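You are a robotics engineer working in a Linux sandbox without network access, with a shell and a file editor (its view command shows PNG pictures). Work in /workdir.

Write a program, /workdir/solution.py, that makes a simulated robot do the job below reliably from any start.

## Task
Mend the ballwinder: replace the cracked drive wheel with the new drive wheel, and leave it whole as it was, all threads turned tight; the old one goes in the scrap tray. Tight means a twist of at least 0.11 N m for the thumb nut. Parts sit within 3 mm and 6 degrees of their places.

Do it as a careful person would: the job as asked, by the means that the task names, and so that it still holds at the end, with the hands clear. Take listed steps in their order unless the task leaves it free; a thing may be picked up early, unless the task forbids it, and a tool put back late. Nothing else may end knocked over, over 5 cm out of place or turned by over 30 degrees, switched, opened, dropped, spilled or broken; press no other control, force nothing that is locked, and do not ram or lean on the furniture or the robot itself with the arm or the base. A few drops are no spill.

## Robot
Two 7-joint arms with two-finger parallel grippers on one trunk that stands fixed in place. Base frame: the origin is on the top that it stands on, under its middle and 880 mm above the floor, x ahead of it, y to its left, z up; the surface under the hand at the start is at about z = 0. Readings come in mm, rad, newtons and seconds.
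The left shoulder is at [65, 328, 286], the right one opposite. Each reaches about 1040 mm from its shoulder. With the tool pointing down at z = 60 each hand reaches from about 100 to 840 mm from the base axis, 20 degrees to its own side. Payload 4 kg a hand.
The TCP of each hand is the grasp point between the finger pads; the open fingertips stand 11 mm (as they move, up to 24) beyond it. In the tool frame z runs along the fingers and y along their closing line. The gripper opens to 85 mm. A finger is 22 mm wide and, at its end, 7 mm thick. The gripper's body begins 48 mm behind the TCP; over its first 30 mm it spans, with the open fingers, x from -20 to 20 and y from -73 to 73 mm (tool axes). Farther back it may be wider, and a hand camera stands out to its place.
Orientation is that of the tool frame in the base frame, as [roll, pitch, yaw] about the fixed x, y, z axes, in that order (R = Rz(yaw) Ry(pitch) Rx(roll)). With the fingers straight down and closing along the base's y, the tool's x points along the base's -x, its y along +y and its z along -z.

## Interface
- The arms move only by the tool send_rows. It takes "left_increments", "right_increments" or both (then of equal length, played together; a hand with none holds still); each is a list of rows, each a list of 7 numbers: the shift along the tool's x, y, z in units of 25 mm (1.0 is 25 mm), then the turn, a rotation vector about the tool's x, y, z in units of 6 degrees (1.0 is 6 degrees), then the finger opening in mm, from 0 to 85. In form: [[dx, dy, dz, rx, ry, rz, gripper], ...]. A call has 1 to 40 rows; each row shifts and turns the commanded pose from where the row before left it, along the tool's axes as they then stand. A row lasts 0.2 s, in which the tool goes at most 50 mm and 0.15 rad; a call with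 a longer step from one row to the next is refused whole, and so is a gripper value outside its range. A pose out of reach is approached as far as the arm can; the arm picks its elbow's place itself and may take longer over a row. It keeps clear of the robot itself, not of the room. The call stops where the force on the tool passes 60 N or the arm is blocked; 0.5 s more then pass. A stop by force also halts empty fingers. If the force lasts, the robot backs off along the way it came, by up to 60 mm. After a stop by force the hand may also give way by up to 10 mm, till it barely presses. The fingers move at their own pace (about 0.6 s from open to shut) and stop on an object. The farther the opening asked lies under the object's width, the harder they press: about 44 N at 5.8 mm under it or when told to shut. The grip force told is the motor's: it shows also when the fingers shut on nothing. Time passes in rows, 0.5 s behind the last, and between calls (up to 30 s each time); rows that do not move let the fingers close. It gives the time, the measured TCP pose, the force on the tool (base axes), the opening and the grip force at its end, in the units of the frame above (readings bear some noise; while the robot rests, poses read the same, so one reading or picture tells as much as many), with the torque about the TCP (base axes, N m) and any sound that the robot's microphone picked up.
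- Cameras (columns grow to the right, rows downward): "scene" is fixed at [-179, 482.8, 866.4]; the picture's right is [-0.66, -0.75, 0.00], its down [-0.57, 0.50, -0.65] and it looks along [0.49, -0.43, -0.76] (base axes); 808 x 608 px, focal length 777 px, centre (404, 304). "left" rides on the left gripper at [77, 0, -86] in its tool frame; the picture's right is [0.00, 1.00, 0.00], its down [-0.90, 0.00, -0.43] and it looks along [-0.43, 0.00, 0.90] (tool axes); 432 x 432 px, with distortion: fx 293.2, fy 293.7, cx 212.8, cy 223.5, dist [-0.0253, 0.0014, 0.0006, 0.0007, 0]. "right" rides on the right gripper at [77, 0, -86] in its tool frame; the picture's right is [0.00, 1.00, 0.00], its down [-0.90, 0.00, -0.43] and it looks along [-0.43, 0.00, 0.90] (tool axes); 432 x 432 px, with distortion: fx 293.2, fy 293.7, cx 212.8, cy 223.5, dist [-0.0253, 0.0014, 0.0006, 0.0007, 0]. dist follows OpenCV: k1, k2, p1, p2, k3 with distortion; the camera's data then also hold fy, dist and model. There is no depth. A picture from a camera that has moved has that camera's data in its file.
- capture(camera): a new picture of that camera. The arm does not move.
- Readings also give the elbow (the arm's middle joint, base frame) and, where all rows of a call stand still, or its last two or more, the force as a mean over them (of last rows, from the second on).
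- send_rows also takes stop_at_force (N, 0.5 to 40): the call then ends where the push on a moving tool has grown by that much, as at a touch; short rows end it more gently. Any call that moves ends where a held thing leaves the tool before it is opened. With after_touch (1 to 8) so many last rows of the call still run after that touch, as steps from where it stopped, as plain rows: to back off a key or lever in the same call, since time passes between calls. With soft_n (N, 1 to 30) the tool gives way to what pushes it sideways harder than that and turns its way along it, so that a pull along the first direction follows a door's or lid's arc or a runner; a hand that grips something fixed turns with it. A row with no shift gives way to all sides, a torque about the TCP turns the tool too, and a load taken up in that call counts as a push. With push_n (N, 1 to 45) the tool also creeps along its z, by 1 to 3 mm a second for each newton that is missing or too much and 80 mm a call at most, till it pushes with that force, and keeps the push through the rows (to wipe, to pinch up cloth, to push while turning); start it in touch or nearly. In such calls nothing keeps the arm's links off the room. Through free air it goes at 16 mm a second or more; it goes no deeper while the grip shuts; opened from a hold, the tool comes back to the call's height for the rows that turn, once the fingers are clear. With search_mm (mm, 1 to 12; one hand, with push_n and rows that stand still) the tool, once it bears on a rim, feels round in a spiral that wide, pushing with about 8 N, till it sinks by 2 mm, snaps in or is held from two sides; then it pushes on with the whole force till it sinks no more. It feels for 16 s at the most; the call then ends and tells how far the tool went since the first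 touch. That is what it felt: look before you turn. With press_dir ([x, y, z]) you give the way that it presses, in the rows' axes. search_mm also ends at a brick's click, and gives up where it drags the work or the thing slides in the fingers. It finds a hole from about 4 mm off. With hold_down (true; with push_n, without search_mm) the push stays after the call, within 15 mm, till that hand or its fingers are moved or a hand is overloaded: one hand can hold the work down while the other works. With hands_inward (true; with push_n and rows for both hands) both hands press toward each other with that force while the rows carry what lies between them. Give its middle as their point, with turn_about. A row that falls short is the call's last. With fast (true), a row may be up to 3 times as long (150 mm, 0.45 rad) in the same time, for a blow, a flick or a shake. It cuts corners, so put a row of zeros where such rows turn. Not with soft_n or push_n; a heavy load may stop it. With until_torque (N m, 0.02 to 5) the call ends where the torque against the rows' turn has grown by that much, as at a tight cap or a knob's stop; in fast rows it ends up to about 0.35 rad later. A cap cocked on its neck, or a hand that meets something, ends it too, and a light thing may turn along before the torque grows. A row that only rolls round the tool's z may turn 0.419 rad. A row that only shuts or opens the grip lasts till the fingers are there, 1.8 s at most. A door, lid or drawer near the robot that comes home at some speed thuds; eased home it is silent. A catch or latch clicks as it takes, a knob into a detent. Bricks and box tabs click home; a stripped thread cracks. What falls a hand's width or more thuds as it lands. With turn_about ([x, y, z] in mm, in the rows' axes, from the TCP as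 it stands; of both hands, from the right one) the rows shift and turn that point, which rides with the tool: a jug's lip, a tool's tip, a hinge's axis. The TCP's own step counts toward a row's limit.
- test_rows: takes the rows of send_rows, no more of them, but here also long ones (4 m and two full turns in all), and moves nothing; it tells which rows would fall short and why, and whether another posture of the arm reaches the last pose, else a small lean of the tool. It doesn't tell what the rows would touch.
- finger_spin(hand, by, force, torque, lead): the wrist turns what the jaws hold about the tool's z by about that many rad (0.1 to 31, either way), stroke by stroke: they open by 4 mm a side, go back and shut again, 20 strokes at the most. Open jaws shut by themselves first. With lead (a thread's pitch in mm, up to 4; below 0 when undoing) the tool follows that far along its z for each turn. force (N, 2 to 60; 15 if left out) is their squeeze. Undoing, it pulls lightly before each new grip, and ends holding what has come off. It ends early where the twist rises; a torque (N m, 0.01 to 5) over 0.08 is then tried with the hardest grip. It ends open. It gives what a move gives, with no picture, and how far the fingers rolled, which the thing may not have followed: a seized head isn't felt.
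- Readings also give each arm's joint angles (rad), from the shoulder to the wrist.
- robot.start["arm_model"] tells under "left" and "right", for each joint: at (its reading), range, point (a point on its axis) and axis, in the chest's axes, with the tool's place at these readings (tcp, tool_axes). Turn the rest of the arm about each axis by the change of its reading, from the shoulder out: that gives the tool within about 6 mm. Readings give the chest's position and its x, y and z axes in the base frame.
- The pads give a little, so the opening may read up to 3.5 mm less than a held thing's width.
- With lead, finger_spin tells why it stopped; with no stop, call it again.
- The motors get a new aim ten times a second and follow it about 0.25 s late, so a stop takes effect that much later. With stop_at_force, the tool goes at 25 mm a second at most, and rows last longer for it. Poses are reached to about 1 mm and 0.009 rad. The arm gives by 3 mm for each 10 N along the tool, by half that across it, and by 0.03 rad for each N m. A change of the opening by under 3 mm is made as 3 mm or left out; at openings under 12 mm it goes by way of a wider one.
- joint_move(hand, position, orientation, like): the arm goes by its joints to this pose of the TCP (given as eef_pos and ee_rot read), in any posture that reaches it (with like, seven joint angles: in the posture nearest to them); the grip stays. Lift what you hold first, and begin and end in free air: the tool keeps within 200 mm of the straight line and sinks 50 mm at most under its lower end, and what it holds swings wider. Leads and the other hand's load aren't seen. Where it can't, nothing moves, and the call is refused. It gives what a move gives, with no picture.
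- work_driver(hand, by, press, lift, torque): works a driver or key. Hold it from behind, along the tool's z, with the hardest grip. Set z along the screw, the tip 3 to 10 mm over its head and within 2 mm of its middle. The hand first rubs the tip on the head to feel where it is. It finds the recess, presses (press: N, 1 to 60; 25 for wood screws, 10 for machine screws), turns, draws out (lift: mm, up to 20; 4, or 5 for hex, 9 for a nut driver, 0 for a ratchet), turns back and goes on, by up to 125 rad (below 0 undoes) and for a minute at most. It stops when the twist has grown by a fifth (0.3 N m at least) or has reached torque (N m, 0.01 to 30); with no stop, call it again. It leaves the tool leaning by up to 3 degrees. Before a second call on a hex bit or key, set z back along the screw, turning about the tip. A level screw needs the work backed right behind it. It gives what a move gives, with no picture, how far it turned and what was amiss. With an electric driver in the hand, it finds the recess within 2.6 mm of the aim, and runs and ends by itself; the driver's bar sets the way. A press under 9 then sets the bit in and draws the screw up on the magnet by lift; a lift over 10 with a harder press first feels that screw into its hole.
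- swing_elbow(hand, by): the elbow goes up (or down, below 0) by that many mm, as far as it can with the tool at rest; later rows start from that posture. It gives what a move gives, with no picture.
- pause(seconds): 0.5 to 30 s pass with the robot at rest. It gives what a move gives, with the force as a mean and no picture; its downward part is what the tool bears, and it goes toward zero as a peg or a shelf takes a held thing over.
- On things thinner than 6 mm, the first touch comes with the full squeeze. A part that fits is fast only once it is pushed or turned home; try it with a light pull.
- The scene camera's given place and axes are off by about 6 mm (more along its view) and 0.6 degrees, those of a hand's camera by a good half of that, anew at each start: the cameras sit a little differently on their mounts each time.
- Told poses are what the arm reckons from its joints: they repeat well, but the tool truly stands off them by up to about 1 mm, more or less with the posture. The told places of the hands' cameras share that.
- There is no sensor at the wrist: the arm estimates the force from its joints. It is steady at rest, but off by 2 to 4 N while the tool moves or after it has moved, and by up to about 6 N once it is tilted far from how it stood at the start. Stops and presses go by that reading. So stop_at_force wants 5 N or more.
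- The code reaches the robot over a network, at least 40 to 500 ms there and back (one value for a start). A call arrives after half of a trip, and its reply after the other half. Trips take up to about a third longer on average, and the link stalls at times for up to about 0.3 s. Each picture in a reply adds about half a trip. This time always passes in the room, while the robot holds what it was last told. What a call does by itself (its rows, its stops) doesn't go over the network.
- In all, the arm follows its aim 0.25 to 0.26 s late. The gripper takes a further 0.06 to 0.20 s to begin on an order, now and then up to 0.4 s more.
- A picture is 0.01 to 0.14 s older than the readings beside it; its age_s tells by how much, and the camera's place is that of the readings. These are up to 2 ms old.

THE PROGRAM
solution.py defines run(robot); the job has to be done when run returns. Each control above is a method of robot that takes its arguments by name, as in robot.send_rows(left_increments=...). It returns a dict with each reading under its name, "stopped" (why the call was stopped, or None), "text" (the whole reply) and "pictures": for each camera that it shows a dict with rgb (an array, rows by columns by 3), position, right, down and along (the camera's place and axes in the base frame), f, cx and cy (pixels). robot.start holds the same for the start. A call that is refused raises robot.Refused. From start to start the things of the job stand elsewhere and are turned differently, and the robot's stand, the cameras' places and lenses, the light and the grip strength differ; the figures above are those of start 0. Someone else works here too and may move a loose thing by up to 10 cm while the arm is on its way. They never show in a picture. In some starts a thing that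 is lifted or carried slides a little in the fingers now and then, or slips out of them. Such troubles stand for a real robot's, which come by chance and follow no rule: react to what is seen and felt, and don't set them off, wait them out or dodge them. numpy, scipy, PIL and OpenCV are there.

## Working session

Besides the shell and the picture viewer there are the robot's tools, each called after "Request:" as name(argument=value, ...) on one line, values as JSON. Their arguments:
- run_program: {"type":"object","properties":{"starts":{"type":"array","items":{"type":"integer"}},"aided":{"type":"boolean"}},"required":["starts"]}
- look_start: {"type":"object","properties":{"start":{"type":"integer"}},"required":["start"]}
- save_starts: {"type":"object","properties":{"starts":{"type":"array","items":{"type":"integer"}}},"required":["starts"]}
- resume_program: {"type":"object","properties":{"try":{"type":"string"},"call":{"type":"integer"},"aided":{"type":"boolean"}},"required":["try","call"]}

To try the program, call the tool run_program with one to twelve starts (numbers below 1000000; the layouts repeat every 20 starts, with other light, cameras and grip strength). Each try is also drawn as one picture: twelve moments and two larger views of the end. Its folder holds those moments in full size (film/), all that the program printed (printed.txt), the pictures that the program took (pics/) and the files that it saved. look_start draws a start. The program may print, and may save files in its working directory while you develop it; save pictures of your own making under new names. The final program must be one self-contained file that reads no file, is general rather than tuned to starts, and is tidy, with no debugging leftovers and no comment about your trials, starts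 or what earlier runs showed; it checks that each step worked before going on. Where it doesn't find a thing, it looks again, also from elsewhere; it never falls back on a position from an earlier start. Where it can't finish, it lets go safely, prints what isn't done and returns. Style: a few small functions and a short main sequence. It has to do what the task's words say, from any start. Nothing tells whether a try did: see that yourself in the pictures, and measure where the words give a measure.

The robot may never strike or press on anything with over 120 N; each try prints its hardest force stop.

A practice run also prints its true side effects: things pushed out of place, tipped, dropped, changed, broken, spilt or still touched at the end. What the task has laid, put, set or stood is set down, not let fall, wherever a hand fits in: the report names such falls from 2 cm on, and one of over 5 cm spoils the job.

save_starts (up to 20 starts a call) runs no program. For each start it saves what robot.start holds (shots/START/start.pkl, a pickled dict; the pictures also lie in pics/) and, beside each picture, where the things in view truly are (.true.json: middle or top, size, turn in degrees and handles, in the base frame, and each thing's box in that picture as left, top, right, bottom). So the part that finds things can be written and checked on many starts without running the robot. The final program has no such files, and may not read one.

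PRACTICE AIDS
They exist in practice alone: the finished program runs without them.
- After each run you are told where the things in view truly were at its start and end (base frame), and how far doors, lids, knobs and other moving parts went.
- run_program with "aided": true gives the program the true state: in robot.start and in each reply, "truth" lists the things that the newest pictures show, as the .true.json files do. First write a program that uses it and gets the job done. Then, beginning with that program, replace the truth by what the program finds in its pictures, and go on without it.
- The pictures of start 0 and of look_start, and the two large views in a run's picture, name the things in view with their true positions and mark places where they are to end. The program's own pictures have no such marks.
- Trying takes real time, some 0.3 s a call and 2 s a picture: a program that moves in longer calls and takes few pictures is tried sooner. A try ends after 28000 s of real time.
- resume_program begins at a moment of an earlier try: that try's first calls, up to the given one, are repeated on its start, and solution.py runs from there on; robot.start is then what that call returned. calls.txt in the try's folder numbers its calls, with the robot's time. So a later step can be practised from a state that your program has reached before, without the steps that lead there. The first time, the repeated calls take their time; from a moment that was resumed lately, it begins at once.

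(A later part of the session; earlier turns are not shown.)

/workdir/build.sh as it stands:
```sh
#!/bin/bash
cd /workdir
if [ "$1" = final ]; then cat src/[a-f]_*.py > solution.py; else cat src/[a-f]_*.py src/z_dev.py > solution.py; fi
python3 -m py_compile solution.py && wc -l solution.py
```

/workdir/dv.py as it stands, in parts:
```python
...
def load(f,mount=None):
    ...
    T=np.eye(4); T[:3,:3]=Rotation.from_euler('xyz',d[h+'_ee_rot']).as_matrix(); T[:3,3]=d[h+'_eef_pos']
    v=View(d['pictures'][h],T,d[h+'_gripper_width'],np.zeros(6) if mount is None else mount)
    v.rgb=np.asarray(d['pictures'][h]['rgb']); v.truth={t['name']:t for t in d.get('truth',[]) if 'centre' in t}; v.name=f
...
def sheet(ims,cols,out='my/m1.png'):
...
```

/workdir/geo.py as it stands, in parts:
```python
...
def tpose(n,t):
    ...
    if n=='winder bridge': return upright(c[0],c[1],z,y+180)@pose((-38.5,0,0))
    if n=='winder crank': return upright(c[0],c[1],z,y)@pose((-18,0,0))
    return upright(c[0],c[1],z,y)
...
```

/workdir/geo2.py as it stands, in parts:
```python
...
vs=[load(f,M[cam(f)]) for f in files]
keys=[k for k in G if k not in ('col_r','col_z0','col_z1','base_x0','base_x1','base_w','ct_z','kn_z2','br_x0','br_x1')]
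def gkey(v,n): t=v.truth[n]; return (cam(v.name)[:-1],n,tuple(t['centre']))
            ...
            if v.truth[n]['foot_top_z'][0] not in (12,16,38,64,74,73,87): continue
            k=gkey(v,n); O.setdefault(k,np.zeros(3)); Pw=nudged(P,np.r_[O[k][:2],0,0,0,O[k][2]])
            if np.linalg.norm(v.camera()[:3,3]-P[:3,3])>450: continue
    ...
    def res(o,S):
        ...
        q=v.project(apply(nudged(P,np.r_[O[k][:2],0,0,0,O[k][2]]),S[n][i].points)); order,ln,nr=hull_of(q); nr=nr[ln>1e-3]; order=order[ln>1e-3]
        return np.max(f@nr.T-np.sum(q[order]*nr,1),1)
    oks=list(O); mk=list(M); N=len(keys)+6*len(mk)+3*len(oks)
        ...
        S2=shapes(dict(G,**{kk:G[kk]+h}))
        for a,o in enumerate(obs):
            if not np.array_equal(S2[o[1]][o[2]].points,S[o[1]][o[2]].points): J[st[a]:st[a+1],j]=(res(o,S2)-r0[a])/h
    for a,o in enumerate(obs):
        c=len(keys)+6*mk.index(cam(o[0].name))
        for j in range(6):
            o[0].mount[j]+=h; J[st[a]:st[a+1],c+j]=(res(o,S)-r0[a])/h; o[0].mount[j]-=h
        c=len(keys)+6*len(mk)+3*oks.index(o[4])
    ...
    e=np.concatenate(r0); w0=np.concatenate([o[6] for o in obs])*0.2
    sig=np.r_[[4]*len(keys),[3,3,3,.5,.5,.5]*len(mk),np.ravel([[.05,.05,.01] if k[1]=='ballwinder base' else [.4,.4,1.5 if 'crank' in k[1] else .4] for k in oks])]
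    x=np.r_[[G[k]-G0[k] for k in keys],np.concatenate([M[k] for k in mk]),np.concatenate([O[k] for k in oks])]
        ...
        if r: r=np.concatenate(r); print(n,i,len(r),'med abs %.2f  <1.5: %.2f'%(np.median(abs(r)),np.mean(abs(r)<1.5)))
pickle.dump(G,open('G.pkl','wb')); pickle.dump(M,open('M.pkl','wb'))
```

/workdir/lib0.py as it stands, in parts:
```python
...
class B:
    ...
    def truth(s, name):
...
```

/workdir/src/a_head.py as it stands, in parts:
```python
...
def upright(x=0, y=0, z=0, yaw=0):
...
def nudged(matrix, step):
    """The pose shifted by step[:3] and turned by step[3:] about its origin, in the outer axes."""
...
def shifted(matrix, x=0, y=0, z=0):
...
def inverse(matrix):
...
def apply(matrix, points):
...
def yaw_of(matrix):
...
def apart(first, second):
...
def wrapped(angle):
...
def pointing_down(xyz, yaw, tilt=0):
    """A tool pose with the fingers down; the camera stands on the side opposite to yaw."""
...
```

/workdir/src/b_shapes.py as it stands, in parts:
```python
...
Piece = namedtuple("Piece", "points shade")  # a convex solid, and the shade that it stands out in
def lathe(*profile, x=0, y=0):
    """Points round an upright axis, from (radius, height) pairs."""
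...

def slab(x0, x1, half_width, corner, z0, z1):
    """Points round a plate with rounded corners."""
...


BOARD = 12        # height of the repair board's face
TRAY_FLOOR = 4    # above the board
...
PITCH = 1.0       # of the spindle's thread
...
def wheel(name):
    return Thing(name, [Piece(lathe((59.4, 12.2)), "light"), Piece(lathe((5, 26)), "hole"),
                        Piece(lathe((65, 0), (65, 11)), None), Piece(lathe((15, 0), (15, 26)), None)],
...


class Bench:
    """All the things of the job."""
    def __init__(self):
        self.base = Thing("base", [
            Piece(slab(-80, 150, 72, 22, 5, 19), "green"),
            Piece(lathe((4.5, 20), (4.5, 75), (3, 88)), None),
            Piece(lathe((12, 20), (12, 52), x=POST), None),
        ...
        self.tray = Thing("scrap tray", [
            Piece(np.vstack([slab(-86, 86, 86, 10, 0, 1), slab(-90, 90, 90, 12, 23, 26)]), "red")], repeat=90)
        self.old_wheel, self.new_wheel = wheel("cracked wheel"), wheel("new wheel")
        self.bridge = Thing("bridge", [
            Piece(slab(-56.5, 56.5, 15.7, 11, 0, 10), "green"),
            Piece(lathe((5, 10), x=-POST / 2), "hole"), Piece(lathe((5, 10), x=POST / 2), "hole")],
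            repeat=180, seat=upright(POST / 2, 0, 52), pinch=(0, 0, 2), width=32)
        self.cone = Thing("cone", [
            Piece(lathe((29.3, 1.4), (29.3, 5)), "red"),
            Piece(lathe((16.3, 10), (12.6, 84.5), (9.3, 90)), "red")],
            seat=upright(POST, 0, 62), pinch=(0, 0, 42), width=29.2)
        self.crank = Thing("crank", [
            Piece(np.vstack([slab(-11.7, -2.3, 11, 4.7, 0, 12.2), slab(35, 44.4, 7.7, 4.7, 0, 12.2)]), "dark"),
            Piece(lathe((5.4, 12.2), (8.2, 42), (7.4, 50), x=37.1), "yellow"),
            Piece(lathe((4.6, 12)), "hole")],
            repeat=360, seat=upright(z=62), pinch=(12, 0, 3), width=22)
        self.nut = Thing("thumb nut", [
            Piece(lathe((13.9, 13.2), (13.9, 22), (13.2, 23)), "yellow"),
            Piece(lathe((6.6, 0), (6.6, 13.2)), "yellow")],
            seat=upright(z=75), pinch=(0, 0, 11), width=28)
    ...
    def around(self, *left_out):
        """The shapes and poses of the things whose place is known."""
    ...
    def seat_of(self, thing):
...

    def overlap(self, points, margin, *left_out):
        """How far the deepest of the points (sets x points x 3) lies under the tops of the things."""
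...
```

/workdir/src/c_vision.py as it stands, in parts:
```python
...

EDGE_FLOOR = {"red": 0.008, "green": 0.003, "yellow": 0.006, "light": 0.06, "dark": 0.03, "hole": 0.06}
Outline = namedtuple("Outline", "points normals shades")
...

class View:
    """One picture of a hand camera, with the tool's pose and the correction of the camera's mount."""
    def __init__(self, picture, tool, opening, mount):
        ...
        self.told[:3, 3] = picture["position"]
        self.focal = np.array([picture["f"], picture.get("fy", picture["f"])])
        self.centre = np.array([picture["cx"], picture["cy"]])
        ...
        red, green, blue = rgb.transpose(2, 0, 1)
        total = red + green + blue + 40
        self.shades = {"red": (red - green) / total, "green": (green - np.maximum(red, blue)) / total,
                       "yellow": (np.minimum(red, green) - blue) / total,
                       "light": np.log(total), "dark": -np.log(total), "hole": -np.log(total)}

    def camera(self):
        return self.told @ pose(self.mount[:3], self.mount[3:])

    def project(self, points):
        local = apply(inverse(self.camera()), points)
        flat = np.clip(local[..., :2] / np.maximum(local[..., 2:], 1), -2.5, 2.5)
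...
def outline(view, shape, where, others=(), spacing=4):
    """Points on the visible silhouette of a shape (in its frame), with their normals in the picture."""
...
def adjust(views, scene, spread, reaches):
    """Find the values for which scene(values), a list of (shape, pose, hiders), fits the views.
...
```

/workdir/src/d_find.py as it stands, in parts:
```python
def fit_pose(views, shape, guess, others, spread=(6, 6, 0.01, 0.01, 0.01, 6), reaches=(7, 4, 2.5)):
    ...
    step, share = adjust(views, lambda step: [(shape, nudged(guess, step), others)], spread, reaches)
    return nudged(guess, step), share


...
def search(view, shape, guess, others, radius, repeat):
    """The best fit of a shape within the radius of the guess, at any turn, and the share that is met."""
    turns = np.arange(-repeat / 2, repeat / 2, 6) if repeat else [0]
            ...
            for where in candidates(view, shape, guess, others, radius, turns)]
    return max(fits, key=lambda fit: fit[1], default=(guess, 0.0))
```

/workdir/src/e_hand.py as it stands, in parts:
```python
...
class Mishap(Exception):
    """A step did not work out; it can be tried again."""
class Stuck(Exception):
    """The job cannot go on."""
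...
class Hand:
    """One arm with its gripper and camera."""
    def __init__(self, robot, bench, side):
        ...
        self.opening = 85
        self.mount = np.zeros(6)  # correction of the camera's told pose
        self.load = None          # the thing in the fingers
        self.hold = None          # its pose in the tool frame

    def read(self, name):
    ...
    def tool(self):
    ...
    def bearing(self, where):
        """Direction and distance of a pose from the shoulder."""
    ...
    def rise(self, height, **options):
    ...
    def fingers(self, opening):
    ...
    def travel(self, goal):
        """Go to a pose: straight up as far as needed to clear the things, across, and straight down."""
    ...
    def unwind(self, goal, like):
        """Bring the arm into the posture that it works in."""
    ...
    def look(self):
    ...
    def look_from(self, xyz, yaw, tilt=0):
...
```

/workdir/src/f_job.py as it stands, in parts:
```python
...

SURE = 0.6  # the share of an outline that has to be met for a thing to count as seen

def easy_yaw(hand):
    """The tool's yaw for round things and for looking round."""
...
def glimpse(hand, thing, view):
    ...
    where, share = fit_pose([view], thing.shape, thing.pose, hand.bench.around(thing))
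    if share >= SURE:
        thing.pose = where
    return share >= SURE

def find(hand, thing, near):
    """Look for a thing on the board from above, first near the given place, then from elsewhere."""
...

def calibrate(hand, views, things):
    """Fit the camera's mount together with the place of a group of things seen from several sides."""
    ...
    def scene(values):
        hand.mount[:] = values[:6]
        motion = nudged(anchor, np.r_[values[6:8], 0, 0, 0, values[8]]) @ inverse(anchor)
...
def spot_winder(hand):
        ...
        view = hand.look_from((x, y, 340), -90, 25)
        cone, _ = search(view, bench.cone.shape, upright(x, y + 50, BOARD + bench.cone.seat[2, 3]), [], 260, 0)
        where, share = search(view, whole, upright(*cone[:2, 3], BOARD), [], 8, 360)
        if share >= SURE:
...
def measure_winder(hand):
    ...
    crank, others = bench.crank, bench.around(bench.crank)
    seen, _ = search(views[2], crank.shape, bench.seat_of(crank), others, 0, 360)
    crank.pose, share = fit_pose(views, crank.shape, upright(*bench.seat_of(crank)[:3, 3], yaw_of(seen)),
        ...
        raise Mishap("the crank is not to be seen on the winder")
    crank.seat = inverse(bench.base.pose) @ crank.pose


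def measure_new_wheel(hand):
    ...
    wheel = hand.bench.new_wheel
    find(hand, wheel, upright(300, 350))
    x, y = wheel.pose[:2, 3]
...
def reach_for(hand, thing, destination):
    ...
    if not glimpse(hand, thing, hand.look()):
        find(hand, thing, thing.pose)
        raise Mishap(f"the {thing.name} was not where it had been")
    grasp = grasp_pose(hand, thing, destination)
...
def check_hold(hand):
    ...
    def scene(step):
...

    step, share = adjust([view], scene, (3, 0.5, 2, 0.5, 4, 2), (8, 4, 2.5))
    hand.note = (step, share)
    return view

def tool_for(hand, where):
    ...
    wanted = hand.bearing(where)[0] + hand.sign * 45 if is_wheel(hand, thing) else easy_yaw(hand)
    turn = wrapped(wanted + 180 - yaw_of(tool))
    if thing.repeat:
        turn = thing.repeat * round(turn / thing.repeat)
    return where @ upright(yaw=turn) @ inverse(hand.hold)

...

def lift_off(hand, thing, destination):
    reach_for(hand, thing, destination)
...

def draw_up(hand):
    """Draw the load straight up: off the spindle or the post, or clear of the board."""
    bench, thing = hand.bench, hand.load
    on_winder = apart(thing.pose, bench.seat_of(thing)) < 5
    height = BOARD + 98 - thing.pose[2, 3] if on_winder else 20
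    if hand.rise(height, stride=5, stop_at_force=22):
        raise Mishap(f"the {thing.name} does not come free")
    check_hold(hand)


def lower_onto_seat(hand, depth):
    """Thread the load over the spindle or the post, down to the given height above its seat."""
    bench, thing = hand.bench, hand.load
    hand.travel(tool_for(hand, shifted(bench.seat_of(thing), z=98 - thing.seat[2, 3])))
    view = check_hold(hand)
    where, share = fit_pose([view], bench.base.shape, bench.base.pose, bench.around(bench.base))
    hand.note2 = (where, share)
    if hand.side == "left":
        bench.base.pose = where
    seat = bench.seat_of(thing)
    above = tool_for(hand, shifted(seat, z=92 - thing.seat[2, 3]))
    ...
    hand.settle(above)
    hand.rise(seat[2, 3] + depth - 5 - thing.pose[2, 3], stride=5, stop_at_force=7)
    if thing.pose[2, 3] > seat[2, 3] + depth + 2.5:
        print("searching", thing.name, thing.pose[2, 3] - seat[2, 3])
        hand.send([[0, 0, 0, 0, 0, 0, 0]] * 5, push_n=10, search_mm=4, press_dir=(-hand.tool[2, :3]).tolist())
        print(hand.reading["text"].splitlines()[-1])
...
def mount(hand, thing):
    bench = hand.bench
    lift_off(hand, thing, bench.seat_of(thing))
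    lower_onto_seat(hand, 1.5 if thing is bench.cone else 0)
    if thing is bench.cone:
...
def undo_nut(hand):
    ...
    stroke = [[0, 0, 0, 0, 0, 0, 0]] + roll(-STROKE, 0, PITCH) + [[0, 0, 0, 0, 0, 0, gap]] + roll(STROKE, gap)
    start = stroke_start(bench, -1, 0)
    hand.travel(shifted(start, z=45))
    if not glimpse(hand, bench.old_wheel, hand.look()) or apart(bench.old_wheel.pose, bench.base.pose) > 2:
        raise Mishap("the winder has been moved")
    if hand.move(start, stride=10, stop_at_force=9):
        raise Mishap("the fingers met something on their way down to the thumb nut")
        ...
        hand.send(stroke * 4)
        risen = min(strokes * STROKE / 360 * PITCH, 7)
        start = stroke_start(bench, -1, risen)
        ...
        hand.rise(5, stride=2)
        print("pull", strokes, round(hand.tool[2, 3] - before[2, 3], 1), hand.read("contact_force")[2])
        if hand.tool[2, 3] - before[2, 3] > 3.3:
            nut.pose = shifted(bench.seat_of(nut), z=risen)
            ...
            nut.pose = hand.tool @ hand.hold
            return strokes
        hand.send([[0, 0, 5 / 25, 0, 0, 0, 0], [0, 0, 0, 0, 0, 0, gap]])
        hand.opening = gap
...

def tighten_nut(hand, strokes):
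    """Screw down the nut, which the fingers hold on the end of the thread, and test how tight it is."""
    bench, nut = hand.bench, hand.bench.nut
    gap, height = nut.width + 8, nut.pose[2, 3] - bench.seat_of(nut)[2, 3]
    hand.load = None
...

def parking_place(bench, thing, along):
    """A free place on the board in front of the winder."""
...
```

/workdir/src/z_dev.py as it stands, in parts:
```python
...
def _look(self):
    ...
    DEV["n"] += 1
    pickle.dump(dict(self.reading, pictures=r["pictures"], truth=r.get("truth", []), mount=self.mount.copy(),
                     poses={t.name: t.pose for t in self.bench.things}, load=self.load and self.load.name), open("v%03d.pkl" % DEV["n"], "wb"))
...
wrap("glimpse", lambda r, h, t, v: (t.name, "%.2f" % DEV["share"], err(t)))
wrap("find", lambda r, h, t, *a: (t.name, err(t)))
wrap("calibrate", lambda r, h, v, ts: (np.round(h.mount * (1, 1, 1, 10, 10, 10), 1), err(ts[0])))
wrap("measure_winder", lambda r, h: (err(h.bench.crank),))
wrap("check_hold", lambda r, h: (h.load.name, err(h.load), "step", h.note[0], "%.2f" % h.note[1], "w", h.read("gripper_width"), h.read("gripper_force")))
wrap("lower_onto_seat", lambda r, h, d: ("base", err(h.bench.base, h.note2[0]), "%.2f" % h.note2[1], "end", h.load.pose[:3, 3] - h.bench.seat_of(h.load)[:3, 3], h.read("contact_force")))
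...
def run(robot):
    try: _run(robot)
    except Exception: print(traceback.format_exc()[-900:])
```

```bash
cd /workdir; python3 - <<'EOF'
s=open('src/c_vision.py').read()
a=s.index('class View'); b=s.index('        self.focal')
s=s[:a]+'''class Mount:
    """Where a hand's camera sits in the tool frame: as told, and a correction in the camera's axes."""

    def __init__(self, picture, tool):
        camera = pose(picture["position"])
        axes = np.column_stack([picture[key] for key in ("right", "down", "along")])
        camera[:3, :3] = Rotation.from_matrix(axes).as_matrix()
        self.told, self.correction = inverse(tool) @ camera, np.zeros(6)

    def pose(self):
        return self.told @ pose(self.correction[:3], self.correction[3:])


class View:
    """One picture of a hand's camera, with the pose of the tool and the opening of its fingers."""

    def __init__(self, picture, tool, opening, mount):
        self.tool, self.opening, self.mount = tool, opening, mount
'''+s[b:]
s=s.replace('''    def camera(self):
        return self.told @ pose(self.mount[:3], self.mount[3:])

''','').replace("inverse(self.camera())","inverse(self.tool @ self.mount.pose())")
open('src/c_vision.py','w').write(s)
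s=open('src/e_hand.py').read()
s=s.replace("self.mount = np.zeros(6)  # correction of the camera's told pose",'self.mount = Mount(robot.start["pictures"][side], self.tool)').replace("self.load = None          #","self.load = None  #").replace("self.hold = None          #","self.hold = None  #")
open('src/e_hand.py','w').write(s)
s=open('src/f_job.py').read()
s=s.replace("hand.mount[:]","hand.mount.correction[:]")
open('src/f_job.py','w').write(s)
s=open('src/z_dev.py').read()
s=s.replace("mount=self.mount.copy()","mount=self.mount.correction.copy(), told=self.mount.told").replace("h.mount * (","h.mount.correction * (")
open('src/z_dev.py','w').write(s)
s=open('dv.py').read()
s=s.replace("    v=View(d['pictures'][h],T,d[h+'_gripper_width'],np.zeros(6) if mount is None else mount)","""    M=Mount(d['pictures'][h],T)
    if 'told' in d: M.told=d['told']
    else: M.told=pose((77,0,-86))@pose(turn=(0,-25.5,0))@upright(yaw=90)
    if mount is not None: M.correction=mount
    v=View(d['pictures'][h],T,d[h+'_gripper_width'],M); v.camera=lambda: v.tool@M.pose()""")
open('dv.py','w').write(s)
s=open('geo2.py').read()
a=s.index('files=['); b=s.index('keys=[')
s=s[:a]+'''files=[f[5:-4] for f in sorted(glob.glob('runs/015_*/v*.pkl'))]
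def cam(f): return f.split('start')[1].split('/')[0]+list(pickle.load(open('runs/'+f+'.pkl','rb'))['pictures'])[0][0].upper()
CAM={f:cam(f) for f in files}; cam=CAM.get
M={cam(f):np.zeros(6) for f in files}
try: M.update(pickle.load(open('M2.pkl','rb')))
except: pass
vs=[load(f,M[cam(f)]) for f in files]
for k in ('red','green','yellow','light','dark','hole'): G.setdefault('b_'+k,0.)
'''+s[b:]
s=s.replace("'M.pkl','wb'","'M2.pkl','wb'").replace("o[0].mount[j]","o[0].mount.correction[j]")
s=s.replace("return np.max(f@nr.T-np.sum(q[order]*nr,1),1)","return np.max(f@nr.T-np.sum(q[order]*nr,1),1)-G['b_'+S[n][i].shade]")
s=s.replace("        for a,o in enumerate(obs):\n            if not np.array_equal","        for a,o in enumerate(obs):\n            if kk=='b_'+S[o[1]][o[2]].shade: J[st[a]:st[a+1],j]=-1\n            if not np.array_equal")
s=s.replace("            k=gkey(v,n)","            if v.truth[n]['tilt']>0 or (n=='winder crank' and P[2,3]>20) or np.linalg.norm(v.camera()[:3,3]-P[:3,3])>(400 if n in ('ballwinder base','drive wheel','cracked drive wheel') else 260): continue\n            k=gkey(v,n)")
s=s.replace("[3,3,3,.5,.5,.5]","[5,5,5,1,1,1]").replace("[.05,.05,.01] if k[1]=='ballwinder base' else [.4,.4,1.5 if 'crank' in k[1] else .4]","[.5,.5,.05] if k[1]=='ballwinder base' else [.6,.6,1 if 'crank' in k[1] else .4]").replace(",'br_x0','br_x1')",",'br_x0','br_x1','ck_hx')")
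open('geo4.py','w').write(s)
s=open('geo.py').read()
s=s.replace("pose((-18,0,0))","pose((-16.8,0,0))")
open('geo.py','w').write(s)
import pickle
G=pickle.load(open('G.pkl','rb')); G.update(ck_hx=0,ck_x0=-11.7,ck_x1=44.4,kn_x=37.1); pickle.dump(G,open('G.pkl','wb'))
EOF
python3 -c "
exec(open('dv.py').read())
v=load('015_start1/v003'); d=pickle.load(open('runs/015_start1/v003.pkl','rb')); print(Mount(d['pictures']['right'],v.tool).told, v.mount.told)
for r in (1,0,7):
  for n in (30,31,32): t=load('015_start%d/v%03d'%(r,n)).truth['cracked drive wheel']; print(t['size'],t['foot_top_z'],end=' ')
"; time python3 geo4.py "[10,7,4,3,2]"
```

```text
[[ -0.    -0.9   -0.43  76.1 ]
 [  1.    -0.     0.    -0.2 ]
 [ -0.    -0.43   0.9  -87.3 ]
 [  0.     0.     0.     1.  ]] [[  0.    -0.9   -0.43  77.  ]
 [  1.     0.     0.     0.  ]
 [  0.    -0.43   0.9  -86.  ]
 [  0.     0.     0.     1.  ]]
[130.0, 130.0, 26.0] [38.0, 64.0] [130.0, 130.0, 26.0] [110.0, 136.0] [130.0, 130.0, 26.0] [35.0, 61.0] [130.0, 130.0, 26.0] [38.0, 64.0] [130.0, 130.0, 26.0] [110.0, 136.0] [130.0, 130.0, 26.0] [34.0, 60.0] [130.0, 130.0, 26.0] [38.0, 64.0] [130.0, 130.0, 26.0] [110.0, 136.0] [130.0, 130.0, 26.0] [33.0, 61.0] 10 23603 2.0949944941265812 0.45562660237506236
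7 23673 0.43088515174417097 0.3899334105976443
4 23672 0.3883858263968973 0.3801236362668558
3 23558 0.3767970088180961 0.3729269514467711
2 23181 0.36574851634822403 0.36401497250234005
{'base_z': 17.6, 'base_c': 21.8, 'base_x0': -80.0, 'base_x1': 150.0, 'base_w': 72.0, 'rim_r': 58.6, 'rim_z': 12.1, 'nrim_r': 59.0, 'nrim_z': 11.5, 'bore_r': 5.5, 'fl_r': 29.2, 'fl_z': 4.3, 'cb_r': 15.8, 'cb_z': 10.0, 'cm_r': 12.4, 'cm_z': 84.8, 'ct_r': 8.8, 'ct_z': 90.0, 'br_x0': -18.0, 'br_x1': 95.0, 'br_w': 15.7, 'br_c': 13.1, 'br_h0': 5.7, 'br_h1': 5.7, 'ck_x0': -12.4, 'ck_x1': 45.8, 'ck_w': 8.5, 'ck_c': 6.6, 'ck_z': 12.3, 'kn_x': 37.2, 'kn_r0': 5.3, 'kn_r1': 8.3, 'kn_z1': 41.8, 'kn_r2': 6.6, 'kn_z2': 50.0, 'ck_h': 5.7, 'nut_r': 14.2, 'nut_z0': 14.1, 'nut_z1': 22.4, 'nut_rt': 14.0, 'col_r': 12.0, 'col_z0': 30.0, 'col_z1': 52.0, 'base_z0': 5.6, 'base_ch': 1.0, 'ck_w1': 8.6, 'ck_wa': 11.8, 'neck_r': 9.3, 'ck_hz': 11.5, 'br_hx': 76.8, 'fl_z0': 1.6, 'br_hx0': 0.5, 'ck_hx': 0.0, 'b_red': 0.2, 'b_green': 0.1, 'b_yellow': -0.1, 'b_light': 0.5, 'b_dark': -0.9, 'b_hole': -1.2}
0R [ 0.87  0.04  5.   -0.12  0.15 -0.19]
0L [-3.21 -2.52 -1.13  0.09  0.08  0.29]
1R [-3.1  -0.66 -1.28  0.14 -0.09  0.02]
1L [-1.48  3.9   1.67 -0.07 -0.13  0.22]
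14R [-0.98 -0.97 -1.33 -0.23  0.19  0.28]
7R [-0.39 -0.44  2.16  0.2   0.07  0.17]
7L [-1.42  3.69  1.67 -0.24  0.19  0.09]
ballwinder base 0 9496 med abs 0.45  <1.5: 0.96
cracked drive wheel 0 4553 med abs 0.22  <1.5: 0.99
drive wheel 0 1664 med abs 0.20  <1.5: 0.98
drive wheel 1 186 med abs 0.38  <1.5: 0.98
winder cone 0 2124 med abs 0.33  <1.5: 0.99
winder cone 1 893 med abs 0.54  <1.5: 0.90
winder bridge 0 2562 med abs 0.55  <1.5: 0.91
winder bridge 1 80 med abs 0.31  <1.5: 1.00
winder bridge 2 80 med abs 0.24  <1.5: 1.00
winder crank 0 480 med abs 0.37  <1.5: 0.91
winder crank 1 216 med abs 0.50  <1.5: 0.94
winder crank 2 120 med abs 0.30  <1.5: 1.00
thumb nut 0 717 med abs 0.65  <1.5: 0.88
thumb nut 1 10 med abs 1.59  <1.5: 0.50
real	0m43.718s
user	0m44.558s
sys	0m1.711s
```

```bash
cd /workdir; python3 - <<'EOF'
s=open('src/c_vision.py').read()
s=s.replace('''        total = red + green + blue + 40
''','''        total = red + green + blue + 40
        light = total / cv2.GaussianBlur(total, (0, 0), 8)
''').replace('''"light": np.log(total), "dark": -np.log(total), "hole": -np.log(total)}''','''"light": light, "dark": -light, "hole": -light}''').replace('"hole": 0.06','"hole": 0.04')
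open('src/c_vision.py','w').write(s)
EOF
python3 geo4.py "[3,2]" | cut -c1-900 | grep -v '^[0-9]*[RL]'; cat > t6.py <<'EOF'
exec(open('geo.py').read().split("if __name__")[0])
M=pickle.load(open('M2.pkl','rb')); ims=[]
for f,c,n,z in [('015_start1/v045','1R','winder bridge',10),('015_start0/v044','0R','winder bridge',10),('015_start14/v026','14R','winder bridge',10),('015_start7/v014','7R','winder crank',12),('015_start7/v021','7R','ballwinder base',20)]:
    v=load(f,M[c]); P=tpose(n,v.truth[n]); k=12
    xs,ys=np.meshgrid(np.arange(-25,105,1/k),np.arange(-20,20,1/k)[::-1])
    if 'base' in n: xs=xs*2-50; ys=ys*2-45
    px=v.project(apply(P,np.dstack([xs,ys,0*xs+z]))).astype(np.float32)
    im=cv2.cvtColor(cv2.remap(v.rgb,px,None,cv2.INTER_CUBIC),cv2.COLOR_RGB2BGR); im=np.clip(im*1.4,0,255).astype(np.uint8)
    for y in (-16,0,16): cv2.line(im,(0,(20-y)*k),(2000,(20-y)*k),(0,255,255),1)
    for x in (-18,0,77,95): cv2.line(im,((x+25)*k,0),((x+25)*k,999),(0,255,255),1)
    ims.append(cv2.resize(im,None,fx=.6,fy=.6))
sheet(ims[:4],2)
EOF
python3 t6.py
```

```text
3 23437 0.5710670576688863 0.36719804941367595
2 23065 0.36101687403407545 0.35715247783989357
{'base_z': 17.6, 'base_c': 21.8, 'base_x0': -80.0, 'base_x1': 150.0, 'base_w': 72.0, 'rim_r': 58.7, 'rim_z': 12.1, 'nrim_r': 58.9, 'nrim_z': 11.6, 'bore_r': 5.5, 'fl_r': 29.2, 'fl_z': 4.3, 'cb_r': 15.7, 'cb_z': 10.0, 'cm_r': 12.5, 'cm_z': 84.7, 'ct_r': 8.8, 'ct_z': 90.0, 'br_x0': -18.0, 'br_x1': 95.0, 'br_w': 15.7, 'br_c': 13.3, 'br_h0': 5.6, 'br_h1': 5.5, 'ck_x0': -12.3, 'ck_x1': 45.8, 'ck_w': 8.5, 'ck_c': 6.5, 'ck_z': 12.0, 'kn_x': 37.2, 'kn_r0': 5.2, 'kn_r1': 8.3, 'kn_z1': 41.7, 'kn_r2': 6.6, 'kn_z2': 50.0, 'ck_h': 5.5, 'nut_r': 14.1, 'nut_z0': 14.2, 'nut_z1': 22.8, 'nut_rt': 14.1, 'col_r': 12.0, 'col_z0': 30.0, 'col_z1':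 52.0, 'base_z0': 5.6, 'base_ch': 1.0, 'ck_w1': 8.4, 'ck_wa': 11.6, 'neck_r': 9.9, 'ck_hz': 11.4, 'br_hx': 76.9, 'fl_z0': 1.6, 'br_hx0': 0.5, 'ck_hx': 0.0, 'b_red': 0.2, 'b_green': 0.1, 'b_yellow': -0.2, 'b_light': 0.4, 'b_dark': -0.5, 'b_hole': -0.5}
ballwinder base 0 9487 med abs 0.44  <1.5: 0.96
cracked drive wheel 0 4528 med abs 0.22  <1.5: 0.99
drive wheel 0 1666 med abs 0.20  <1.5: 0.98
drive wheel 1 185 med abs 0.32  <1.5: 0.98
winder cone 0 2124 med abs 0.33  <1.5: 0.99
winder cone 1 895 med abs 0.56  <1.5: 0.89
winder bridge 0 2546 med abs 0.55  <1.5: 0.91
winder bridge 1 81 med abs 0.22  <1.5: 1.00
winder bridge 2 84 med abs 0.22  <1.5: 1.00
winder crank 0 419 med abs 0.30  <1.5: 0.96
winder crank 1 219 med abs 0.54  <1.5: 0.89
winder crank 2 116 med abs 0.28  <1.5: 1.00
thumb nut 0 691 med abs 0.63  <1.5: 0.87
thumb nut 1 24 med abs 0.50  <1.5: 0.83
```

View /workdir/my/m1.png

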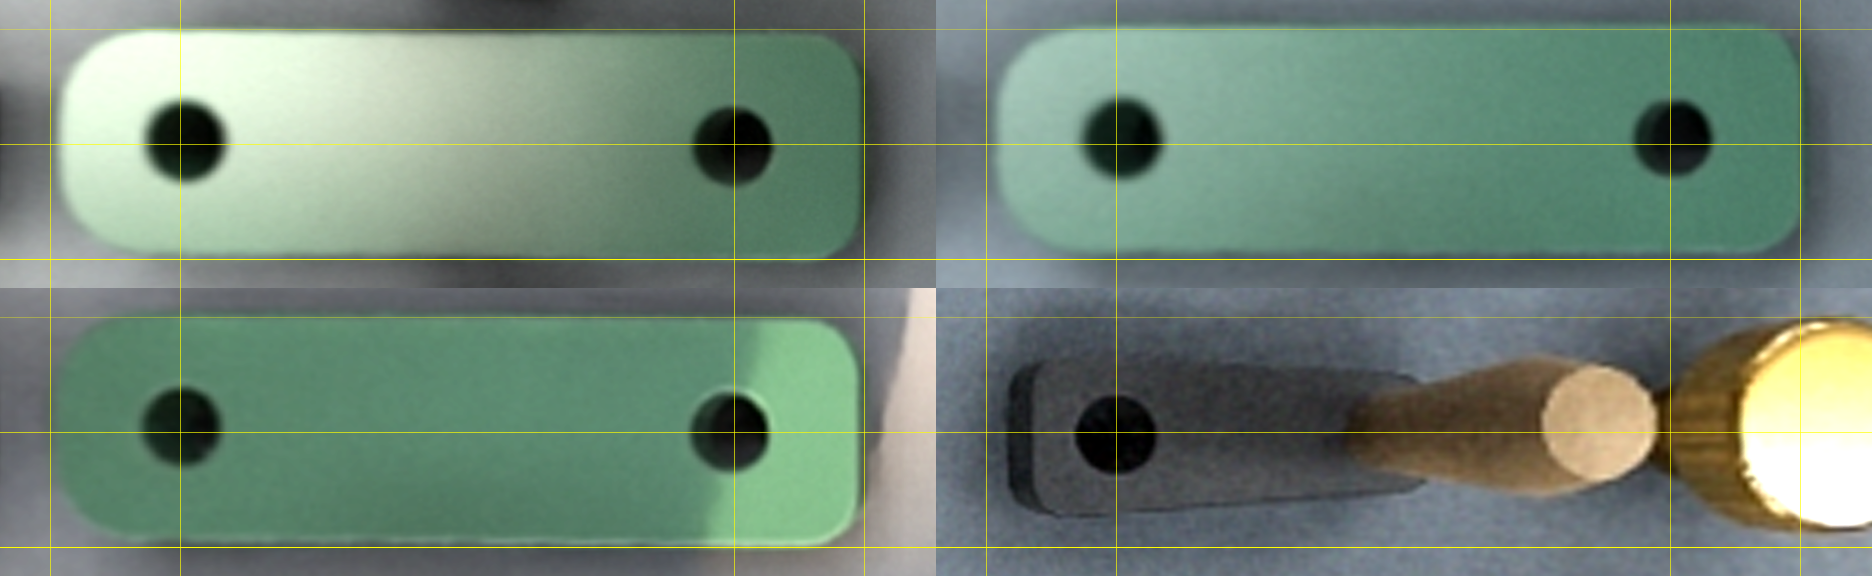

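```bash
cd /workdir; python3 - <<'EOF'
s=open('src/b_shapes.py').read()
a=s.index('def slab'); b=s.index('BOARD =')
s=s[:a]+'''def slab(first, last, z0, z1):
    """Points round a plate along x. Each end is given as (x, half width, radius of its corners)."""
    points = np.vstack([lathe((corner, 0), x=x + inward * corner, y=side * (half - corner))
                        for (x, half, corner), inward in ((first, 1), (last, -1)) for side in (-1, 1)])
    rim = points[cv2.convexHull(points[:, :2].astype(np.float32), returnPoints=False).ravel(), :2]
    return np.vstack([np.c_[rim, np.full(len(rim), z)] for z in (z0, z1)])


'''+s[b:]
s=s.replace('''lathe((59.4, 12.2)), "light"), Piece(lathe((5, 26))''','''lathe((59.1, 11.9)), "light"), Piece(lathe((5.3, 26))''')
s=s.replace("slab(-80, 150, 72, 22, 5, 19)","slab((-80, 72, 22), (150, 72, 22), 5.5, 18)")
s=s.replace('''Piece(np.vstack([slab(-86, 86, 86, 10, 0, 1), slab(-90, 90, 90, 12, 23, 26)]), "red")], repeat=90)''','''Piece(np.vstack([slab((-86, 86, 10), (86, 86, 10), 0, 1),
                             slab((-90, 90, 12), (90, 90, 12), 23, 26)]), "red")], repeat=90)''')
s=s.replace("slab(-56.5, 56.5, 15.7, 11, 0, 10)","slab((-56.2, 15.8, 14.5), (56.4, 15.8, 9.5), 0, 10)").replace("lathe((5, 10), x=","lathe((5.3, 10), x=")
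s=s.replace("lathe((29.3, 1.4), (29.3, 5))","lathe((29.3, 1.6), (29.3, 4.3))").replace("lathe((16.3, 10), (12.6, 84.5), (9.3, 90))","lathe((15.8, 10), (12.6, 84.7), (8.9, 90))")
s=s.replace("np.vstack([slab(-11.7, -2.3, 11, 4.7, 0, 12.2), slab(35, 44.4, 7.7, 4.7, 0, 12.2)])","slab((-12.1, 11.4, 6), (45.6, 8.1, 6.5), 0, 12)")
s=s.replace("lathe((5.4, 12.2), (8.2, 42), (7.4, 50), x=37.1)","lathe((5.2, 12), (8.2, 41.7), (6.6, 50), x=37.2)").replace("lathe((4.6, 12))","lathe((5.3, 11.7))")
s=s.replace("pinch=(12, 0, 3), width=22","pinch=(23, 0, 3), width=20.3")
s=s.replace("lathe((13.9, 13.2), (13.9, 22), (13.2, 23))","lathe((14, 14), (14, 22.9))").replace("lathe((6.6, 0), (6.6, 13.2))","lathe((7, 0), (7, 14))")
s=s.replace("lathe((4.5, 20), (4.5, 75), (3, 88))","lathe((5, 20), (5, 75), (3, 88))")
s=s.replace('''    def overlap(''','''    def on_winder(self, thing):
        return thing.seat is not None and thing.pose is not None and apart(thing.pose, self.seat_of(thing)) < 6

    def move_base(self, where):
        """Take a new pose of the base for true, for the parts on it as well."""
        motion = where @ inverse(self.base.pose)
        for thing in [thing for thing in self.things if self.on_winder(thing)] + [self.base]:
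            thing.pose = motion @ thing.pose

    def overlap(''')
open('src/b_shapes.py','w').write(s)

s=open('src/d_find.py').read()
s=s.replace('''    return nudged(guess, step), share
''','''    where = nudged(guess, step)
    seen, whole = (sum(len(outline(view, shape, where, hiders).points) for view in views) for hiders in (others, ()))
    return where, share * min(1, seen / (0.4 * whole + 1))
''')
s=s.replace('''    """The best fit of a shape within the radius of the guess, at any turn, and the share that is met."""''','''    """Fits of a shape within the radius of the guess and at any turn, the best first."""''')
s=s.replace("    return max(fits, key=lambda fit: fit[1], default=(guess, 0.0))","    return sorted(fits, key=lambda fit: -fit[1]) + [(guess, 0.0)]")
open('src/d_find.py','w').write(s)

s=open('src/f_job.py').read()
s=s.replace("SURE = 0.6 ","SURE = 0.5 ")
a=s.index('def find('); b=s.index('def calibrate')
s=s[:a]+'''def sightings(bench, thing, view, near):
    """Where the picture may show the thing: on the board, on its seat or in the tray."""
    others = bench.around(thing)
    fits = [fit for fit in search(view, thing.shape, near, others, 150, thing.repeat)
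            if bench.overlap(fit[0][None, :3, 3], 0, thing) < 5 or thing is bench.base]
    if thing.seat is not None:
        for height in (0, 6) if thing is bench.nut else (0,):
            seat = shifted(bench.seat_of(thing), z=height)
            fits += [fit for fit in search(view, thing.shape, seat, others, 0, thing.repeat)
                     if apart(fit[0], seat) < 3]
        if bench.tray.pose is not None and thing is not bench.new_wheel:
            floor = upright(*bench.tray.pose[:2, 3], BOARD + TRAY_FLOOR, yaw_of(near))
            if thing is bench.old_wheel or not bench.old_wheel.pose[2, 3] < BOARD + 10:
                fits += search(view, thing.shape, floor, bench.around(thing, bench.tray), 70, thing.repeat)
    return fits


def find(hand, thing, near):
    """Look for a thing from above, first near the given pose, then from elsewhere."""
    for x, y in ((0, 0), (0, -110), (0, 110), (-90, 0), (90, 0)):
        guess = upright(near[0, 3] + x, near[1, 3] + y, BOARD, yaw_of(near))
        distance = hand.bearing(guess)[1]
        stand = hand.shoulder + (guess[:2, 3] - hand.shoulder) * np.clip(distance, 240, 630) / distance
        hand.opening = 85
        view = hand.look_from((*stand, 290), easy_yaw(hand))
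        where, share = max(sightings(hand.bench, thing, view, guess), key=lambda fit: fit[1], default=(guess, 0))
        if share >= 0.7:
            return where
    raise Stuck(f"the {thing.name} is nowhere to be seen")


def check_base(hand, view):
    """Make sure that the winder still stands where it is believed to."""
    bench = hand.bench
    where, share = fit_pose([view], bench.base.shape, bench.base.pose, bench.around(bench.base))
    hand.note2 = (where, share)
    if share < 0.35 or apart(where, bench.base.pose) > 4:
        raise Mishap("the winder is not seen where it stood")


'''+s[b:]
s=s.replace("cone, _ = search(view, bench.cone.shape, upright(x, y + 50, BOARD + bench.cone.seat[2, 3]), [], 260, 0)","cone, _ = search(view, bench.cone.shape, upright(x, y + 50, BOARD + bench.cone.seat[2, 3]), [], 260, 0)[0]")
s=s.replace("BOARD), [], 8, 360)","BOARD), [], 8, 360)[0]").replace("others, 0, 360)","others, 0, 360)[0]").replace("        if share >= SURE:\n            bench.base.pose","        if share >= 0.7:\n            bench.base.pose")
s=s.replace("    crank.seat = inverse(bench.base.pose) @ crank.pose\n","    crank.seat = inverse(bench.base.pose) @ crank.pose\n    bench.board = bench.base.pose\n")
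s=s.replace("    find(hand, wheel, upright(300, 350))","    wheel.pose = find(hand, wheel, hand.bench.board @ upright(290, -60))")
s=s.replace('''        find(hand, thing, thing.pose)
        raise''','''        raise''')
s=s.replace('''    turn = wrapped(wanted + 180 - yaw_of(tool))
    if thing.repeat:
        turn = thing.repeat * round(turn / thing.repeat)
''','''    turn = 0 if thing.repeat else wrapped(wanted + 180 - yaw_of(tool))
''')
s=s.replace('''    step, share = adjust([view], scene, (3, 0.5, 2, 0.5, 4, 2), (8, 4, 2.5))
    hand.note = (step, share)
''','''    step, share = adjust([view], scene, (1.5, 0.3, 0.7, 0.2, 1.5, 0.7), (10, 6, 4, 2.5))
    hand.note = (step, share, thing.pose)
    if share > SURE and np.linalg.norm(step / (1, 1, 2, 2, 2, 2)) > 1.5:
        thing.pose = scene(step)[0][1]
        hand.hold = inverse(hand.tool) @ thing.pose
''')
a=s.index('def lift_off'); b=s.index('def lower_onto_seat')
s=s[:a]+'''def draw_up(hand):
    """Draw the load straight up: off the spindle or the post, or clear of the board."""
    bench, thing = hand.bench, hand.load
    height = max(BOARD + 98 - thing.pose[2, 3], 0) if bench.on_winder(thing) else 20
    if hand.rise(height, stride=5, stop_at_force=22 if thing is bench.cone else 14):
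        raise Mishap(f"the {thing.name} did not come up with the fingers")


def pick_up(hand, thing, destination):
    if thing is hand.bench.nut and hand.bench.on_winder(thing):
        undo_nut(hand)
    else:
        reach_for(hand, thing, destination)
        close_on(hand, thing)
    draw_up(hand)
    check_hold(hand)


'''+s[b:]
s=s.replace('''    view = check_hold(hand)
    where, share = fit_pose([view], bench.base.shape, bench.base.pose, bench.around(bench.base))
    hand.note2 = (where, share)
    if hand.side == "left":
        bench.base.pose = where
''','''    check_base(hand, check_hold(hand))
''')
s=s.replace('''    hand.rise(seat[2, 3] + depth - 5 - thing.pose[2, 3], stride=5, stop_at_force=7)
''','''    hand.rise(seat[2, 3] + depth - 5 - thing.pose[2, 3], stride=5, stop_at_force=7)
    if not holding(hand, thing):
        raise Mishap(f"the {thing.name} slipped out of the fingers")
''')
s=s.replace('''    lift_off(hand, thing, bench.seat_of(thing))
    lower_onto_seat(hand, 1.5''','''    pick_up(hand, thing, bench.seat_of(thing))
    lower_onto_seat(hand, 1.5''')
s=s.replace('''    start = stroke_start(bench, -1, 0)
''','''    first = nut.pose[2, 3] - bench.seat_of(nut)[2, 3]
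    start = stroke_start(bench, -1, first)
''').replace("min(strokes * STROKE / 360 * PITCH, 7)","min(first + strokes * STROKE / 360 * PITCH, 7)")
s=s.replace('''    if not glimpse(hand, bench.old_wheel, hand.look()) or apart(bench.old_wheel.pose, bench.base.pose) > 2:
        raise Mishap("the winder has been moved")
''','''    check_base(hand, hand.look())
''')
s=s.replace('''        print("pull", strokes, round(hand.tool[2, 3] - before[2, 3], 1), hand.read("contact_force")[2])
        if hand.tool[2, 3] - before[2, 3] > 3.3:''','''        if hand.tool[2, 3] - before[2, 3] > 2.2:''').replace("            return strokes\n","            bench.strokes = max(bench.strokes, strokes)\n            return\n")
s=s.replace('''def tighten_nut(hand, strokes):
    """Screw down the nut, which the fingers hold on the end of the thread, and test how tight it is."""
    bench, nut = hand.bench, hand.bench.nut
''','''def fit_nut(hand, nut):
    """Set the nut on the end of the thread, screw it down, and test how tight it is."""
    bench, strokes = hand.bench, hand.bench.strokes
    pick_up(hand, nut, bench.seat_of(nut))
    lower_onto_seat(hand, 6.3)
''')
a=s.index('def parking_place')
s=s[:a]+'''def parking_place(bench, thing):
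    """A free place on the board in front of the winder."""
    along = {bench.cone: -150, bench.nut: -85, bench.crank: 0, bench.bridge: 90}.get(thing, 280)
    return bench.board @ upright(along, -145 if along < 200 else -60, 0, 180 if thing is bench.crank else 0)


def park(hand, thing):
    place = parking_place(hand.bench, thing)
    pick_up(hand, thing, place)
    put_down(hand, place)


def scrap(hand, thing):
    tray = hand.bench.tray
    tray.pose = find(hand, tray, hand.bench.board @ upright(-280, -100))
    pick_up(hand, thing, tray.pose)
    put_down(hand, shifted(tray.pose, z=TRAY_FLOOR))


def empty_hand(hand):
    """After a mishap: set down what is still held, open the fingers and draw them up."""
    bench, thing = hand.bench, hand.load
    if thing and holding(hand, thing):
        draw_up(hand)
        put_down(hand, shifted(bench.tray.pose, z=TRAY_FLOOR) if thing is bench.old_wheel else parking_place(bench, thing))
        return
    hand.load = None
    hand.fingers(max(hand.opening, 42))
    hand.rise(max(0, 150 - hand.tool[2, 3]), stride=20)


def persist(step, hand, thing):
    """Carry out a step on a thing; after a mishap find the thing anew and begin the step again."""
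    for _ in range(6):
        try:
            return step(hand, thing)
        except Mishap as mishap:
            print(f"Once more: {mishap}.")
        empty_hand(hand)
        thing.pose = find(hand, thing, thing.pose)
    raise Stuck(f"the {thing.name} could not be handled")


def run(robot):
    bench = Bench()
    bench.strokes = 0
    left, right = Hand(robot, bench, "left"), Hand(robot, bench, "right")
    left.unwind(pointing_down((340, 450, 330), 70, 20), [-0.4, 0.2, 0, 1.6, 0, 1.3, 2.2])
    right.unwind(pointing_down((280, 0, 340), -90, 25), [1.0, 0.3, 0, 1.5, 0, 1.3, 0.6])
    measure_winder(right)
    for thing in (bench.nut, bench.crank, bench.cone, bench.bridge):
        persist(park, right, thing)
    persist(scrap, right, bench.old_wheel)
    right.travel(pointing_down((350, -330, 300), -90))
    measure_new_wheel(left)
    persist(mount, left, bench.new_wheel)
    left.travel(pointing_down((340, 450, 330), 70))
    for thing in (bench.bridge, bench.cone, bench.crank):
        persist(mount, right, thing)
    persist(fit_nut, right, bench.nut)
    right.travel(shifted(right.tool, z=80))
    right.look()
'''
open('src/f_job.py','w').write(s)

s=open('src/z_dev.py').read()
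s=s.replace('''wrap("find", lambda r, h, t, *a: (t.name, err(t)))''','''wrap("find", lambda r, h, t, *a: (t.name, err(t, r)))
wrap("empty_hand", lambda r, h: ())''')
s=s.replace('''(h.load.name, err(h.load), "step"''','''(h.load.name, "old", err(h.load, h.note[2]), "new " + err(h.load) if h.note[2] is not h.load.pose else "", "step"''')
s=s.replace('''    except Exception: print(traceback.format_exc()[-900:])''','''    except Exception:
        print(traceback.format_exc()[-500:])
    for n, t in DEV["truth"].items():
        if n in TN.values(): log("END", n, t["centre"], t["yaw"], t["tilt"], t["foot_top_z"])
_print = print
def print(*a):
    log("   >>", *a)
    if "Once more" in str(a[0]) or "Error" in str(a[0]) or "Stuck" in str(a[0]) or "Mishap" in str(a[0]): _print(*a)''')
open('src/z_dev.py','w').write(s)
EOF
./build.sh
```

```text
1025 solution.py
```

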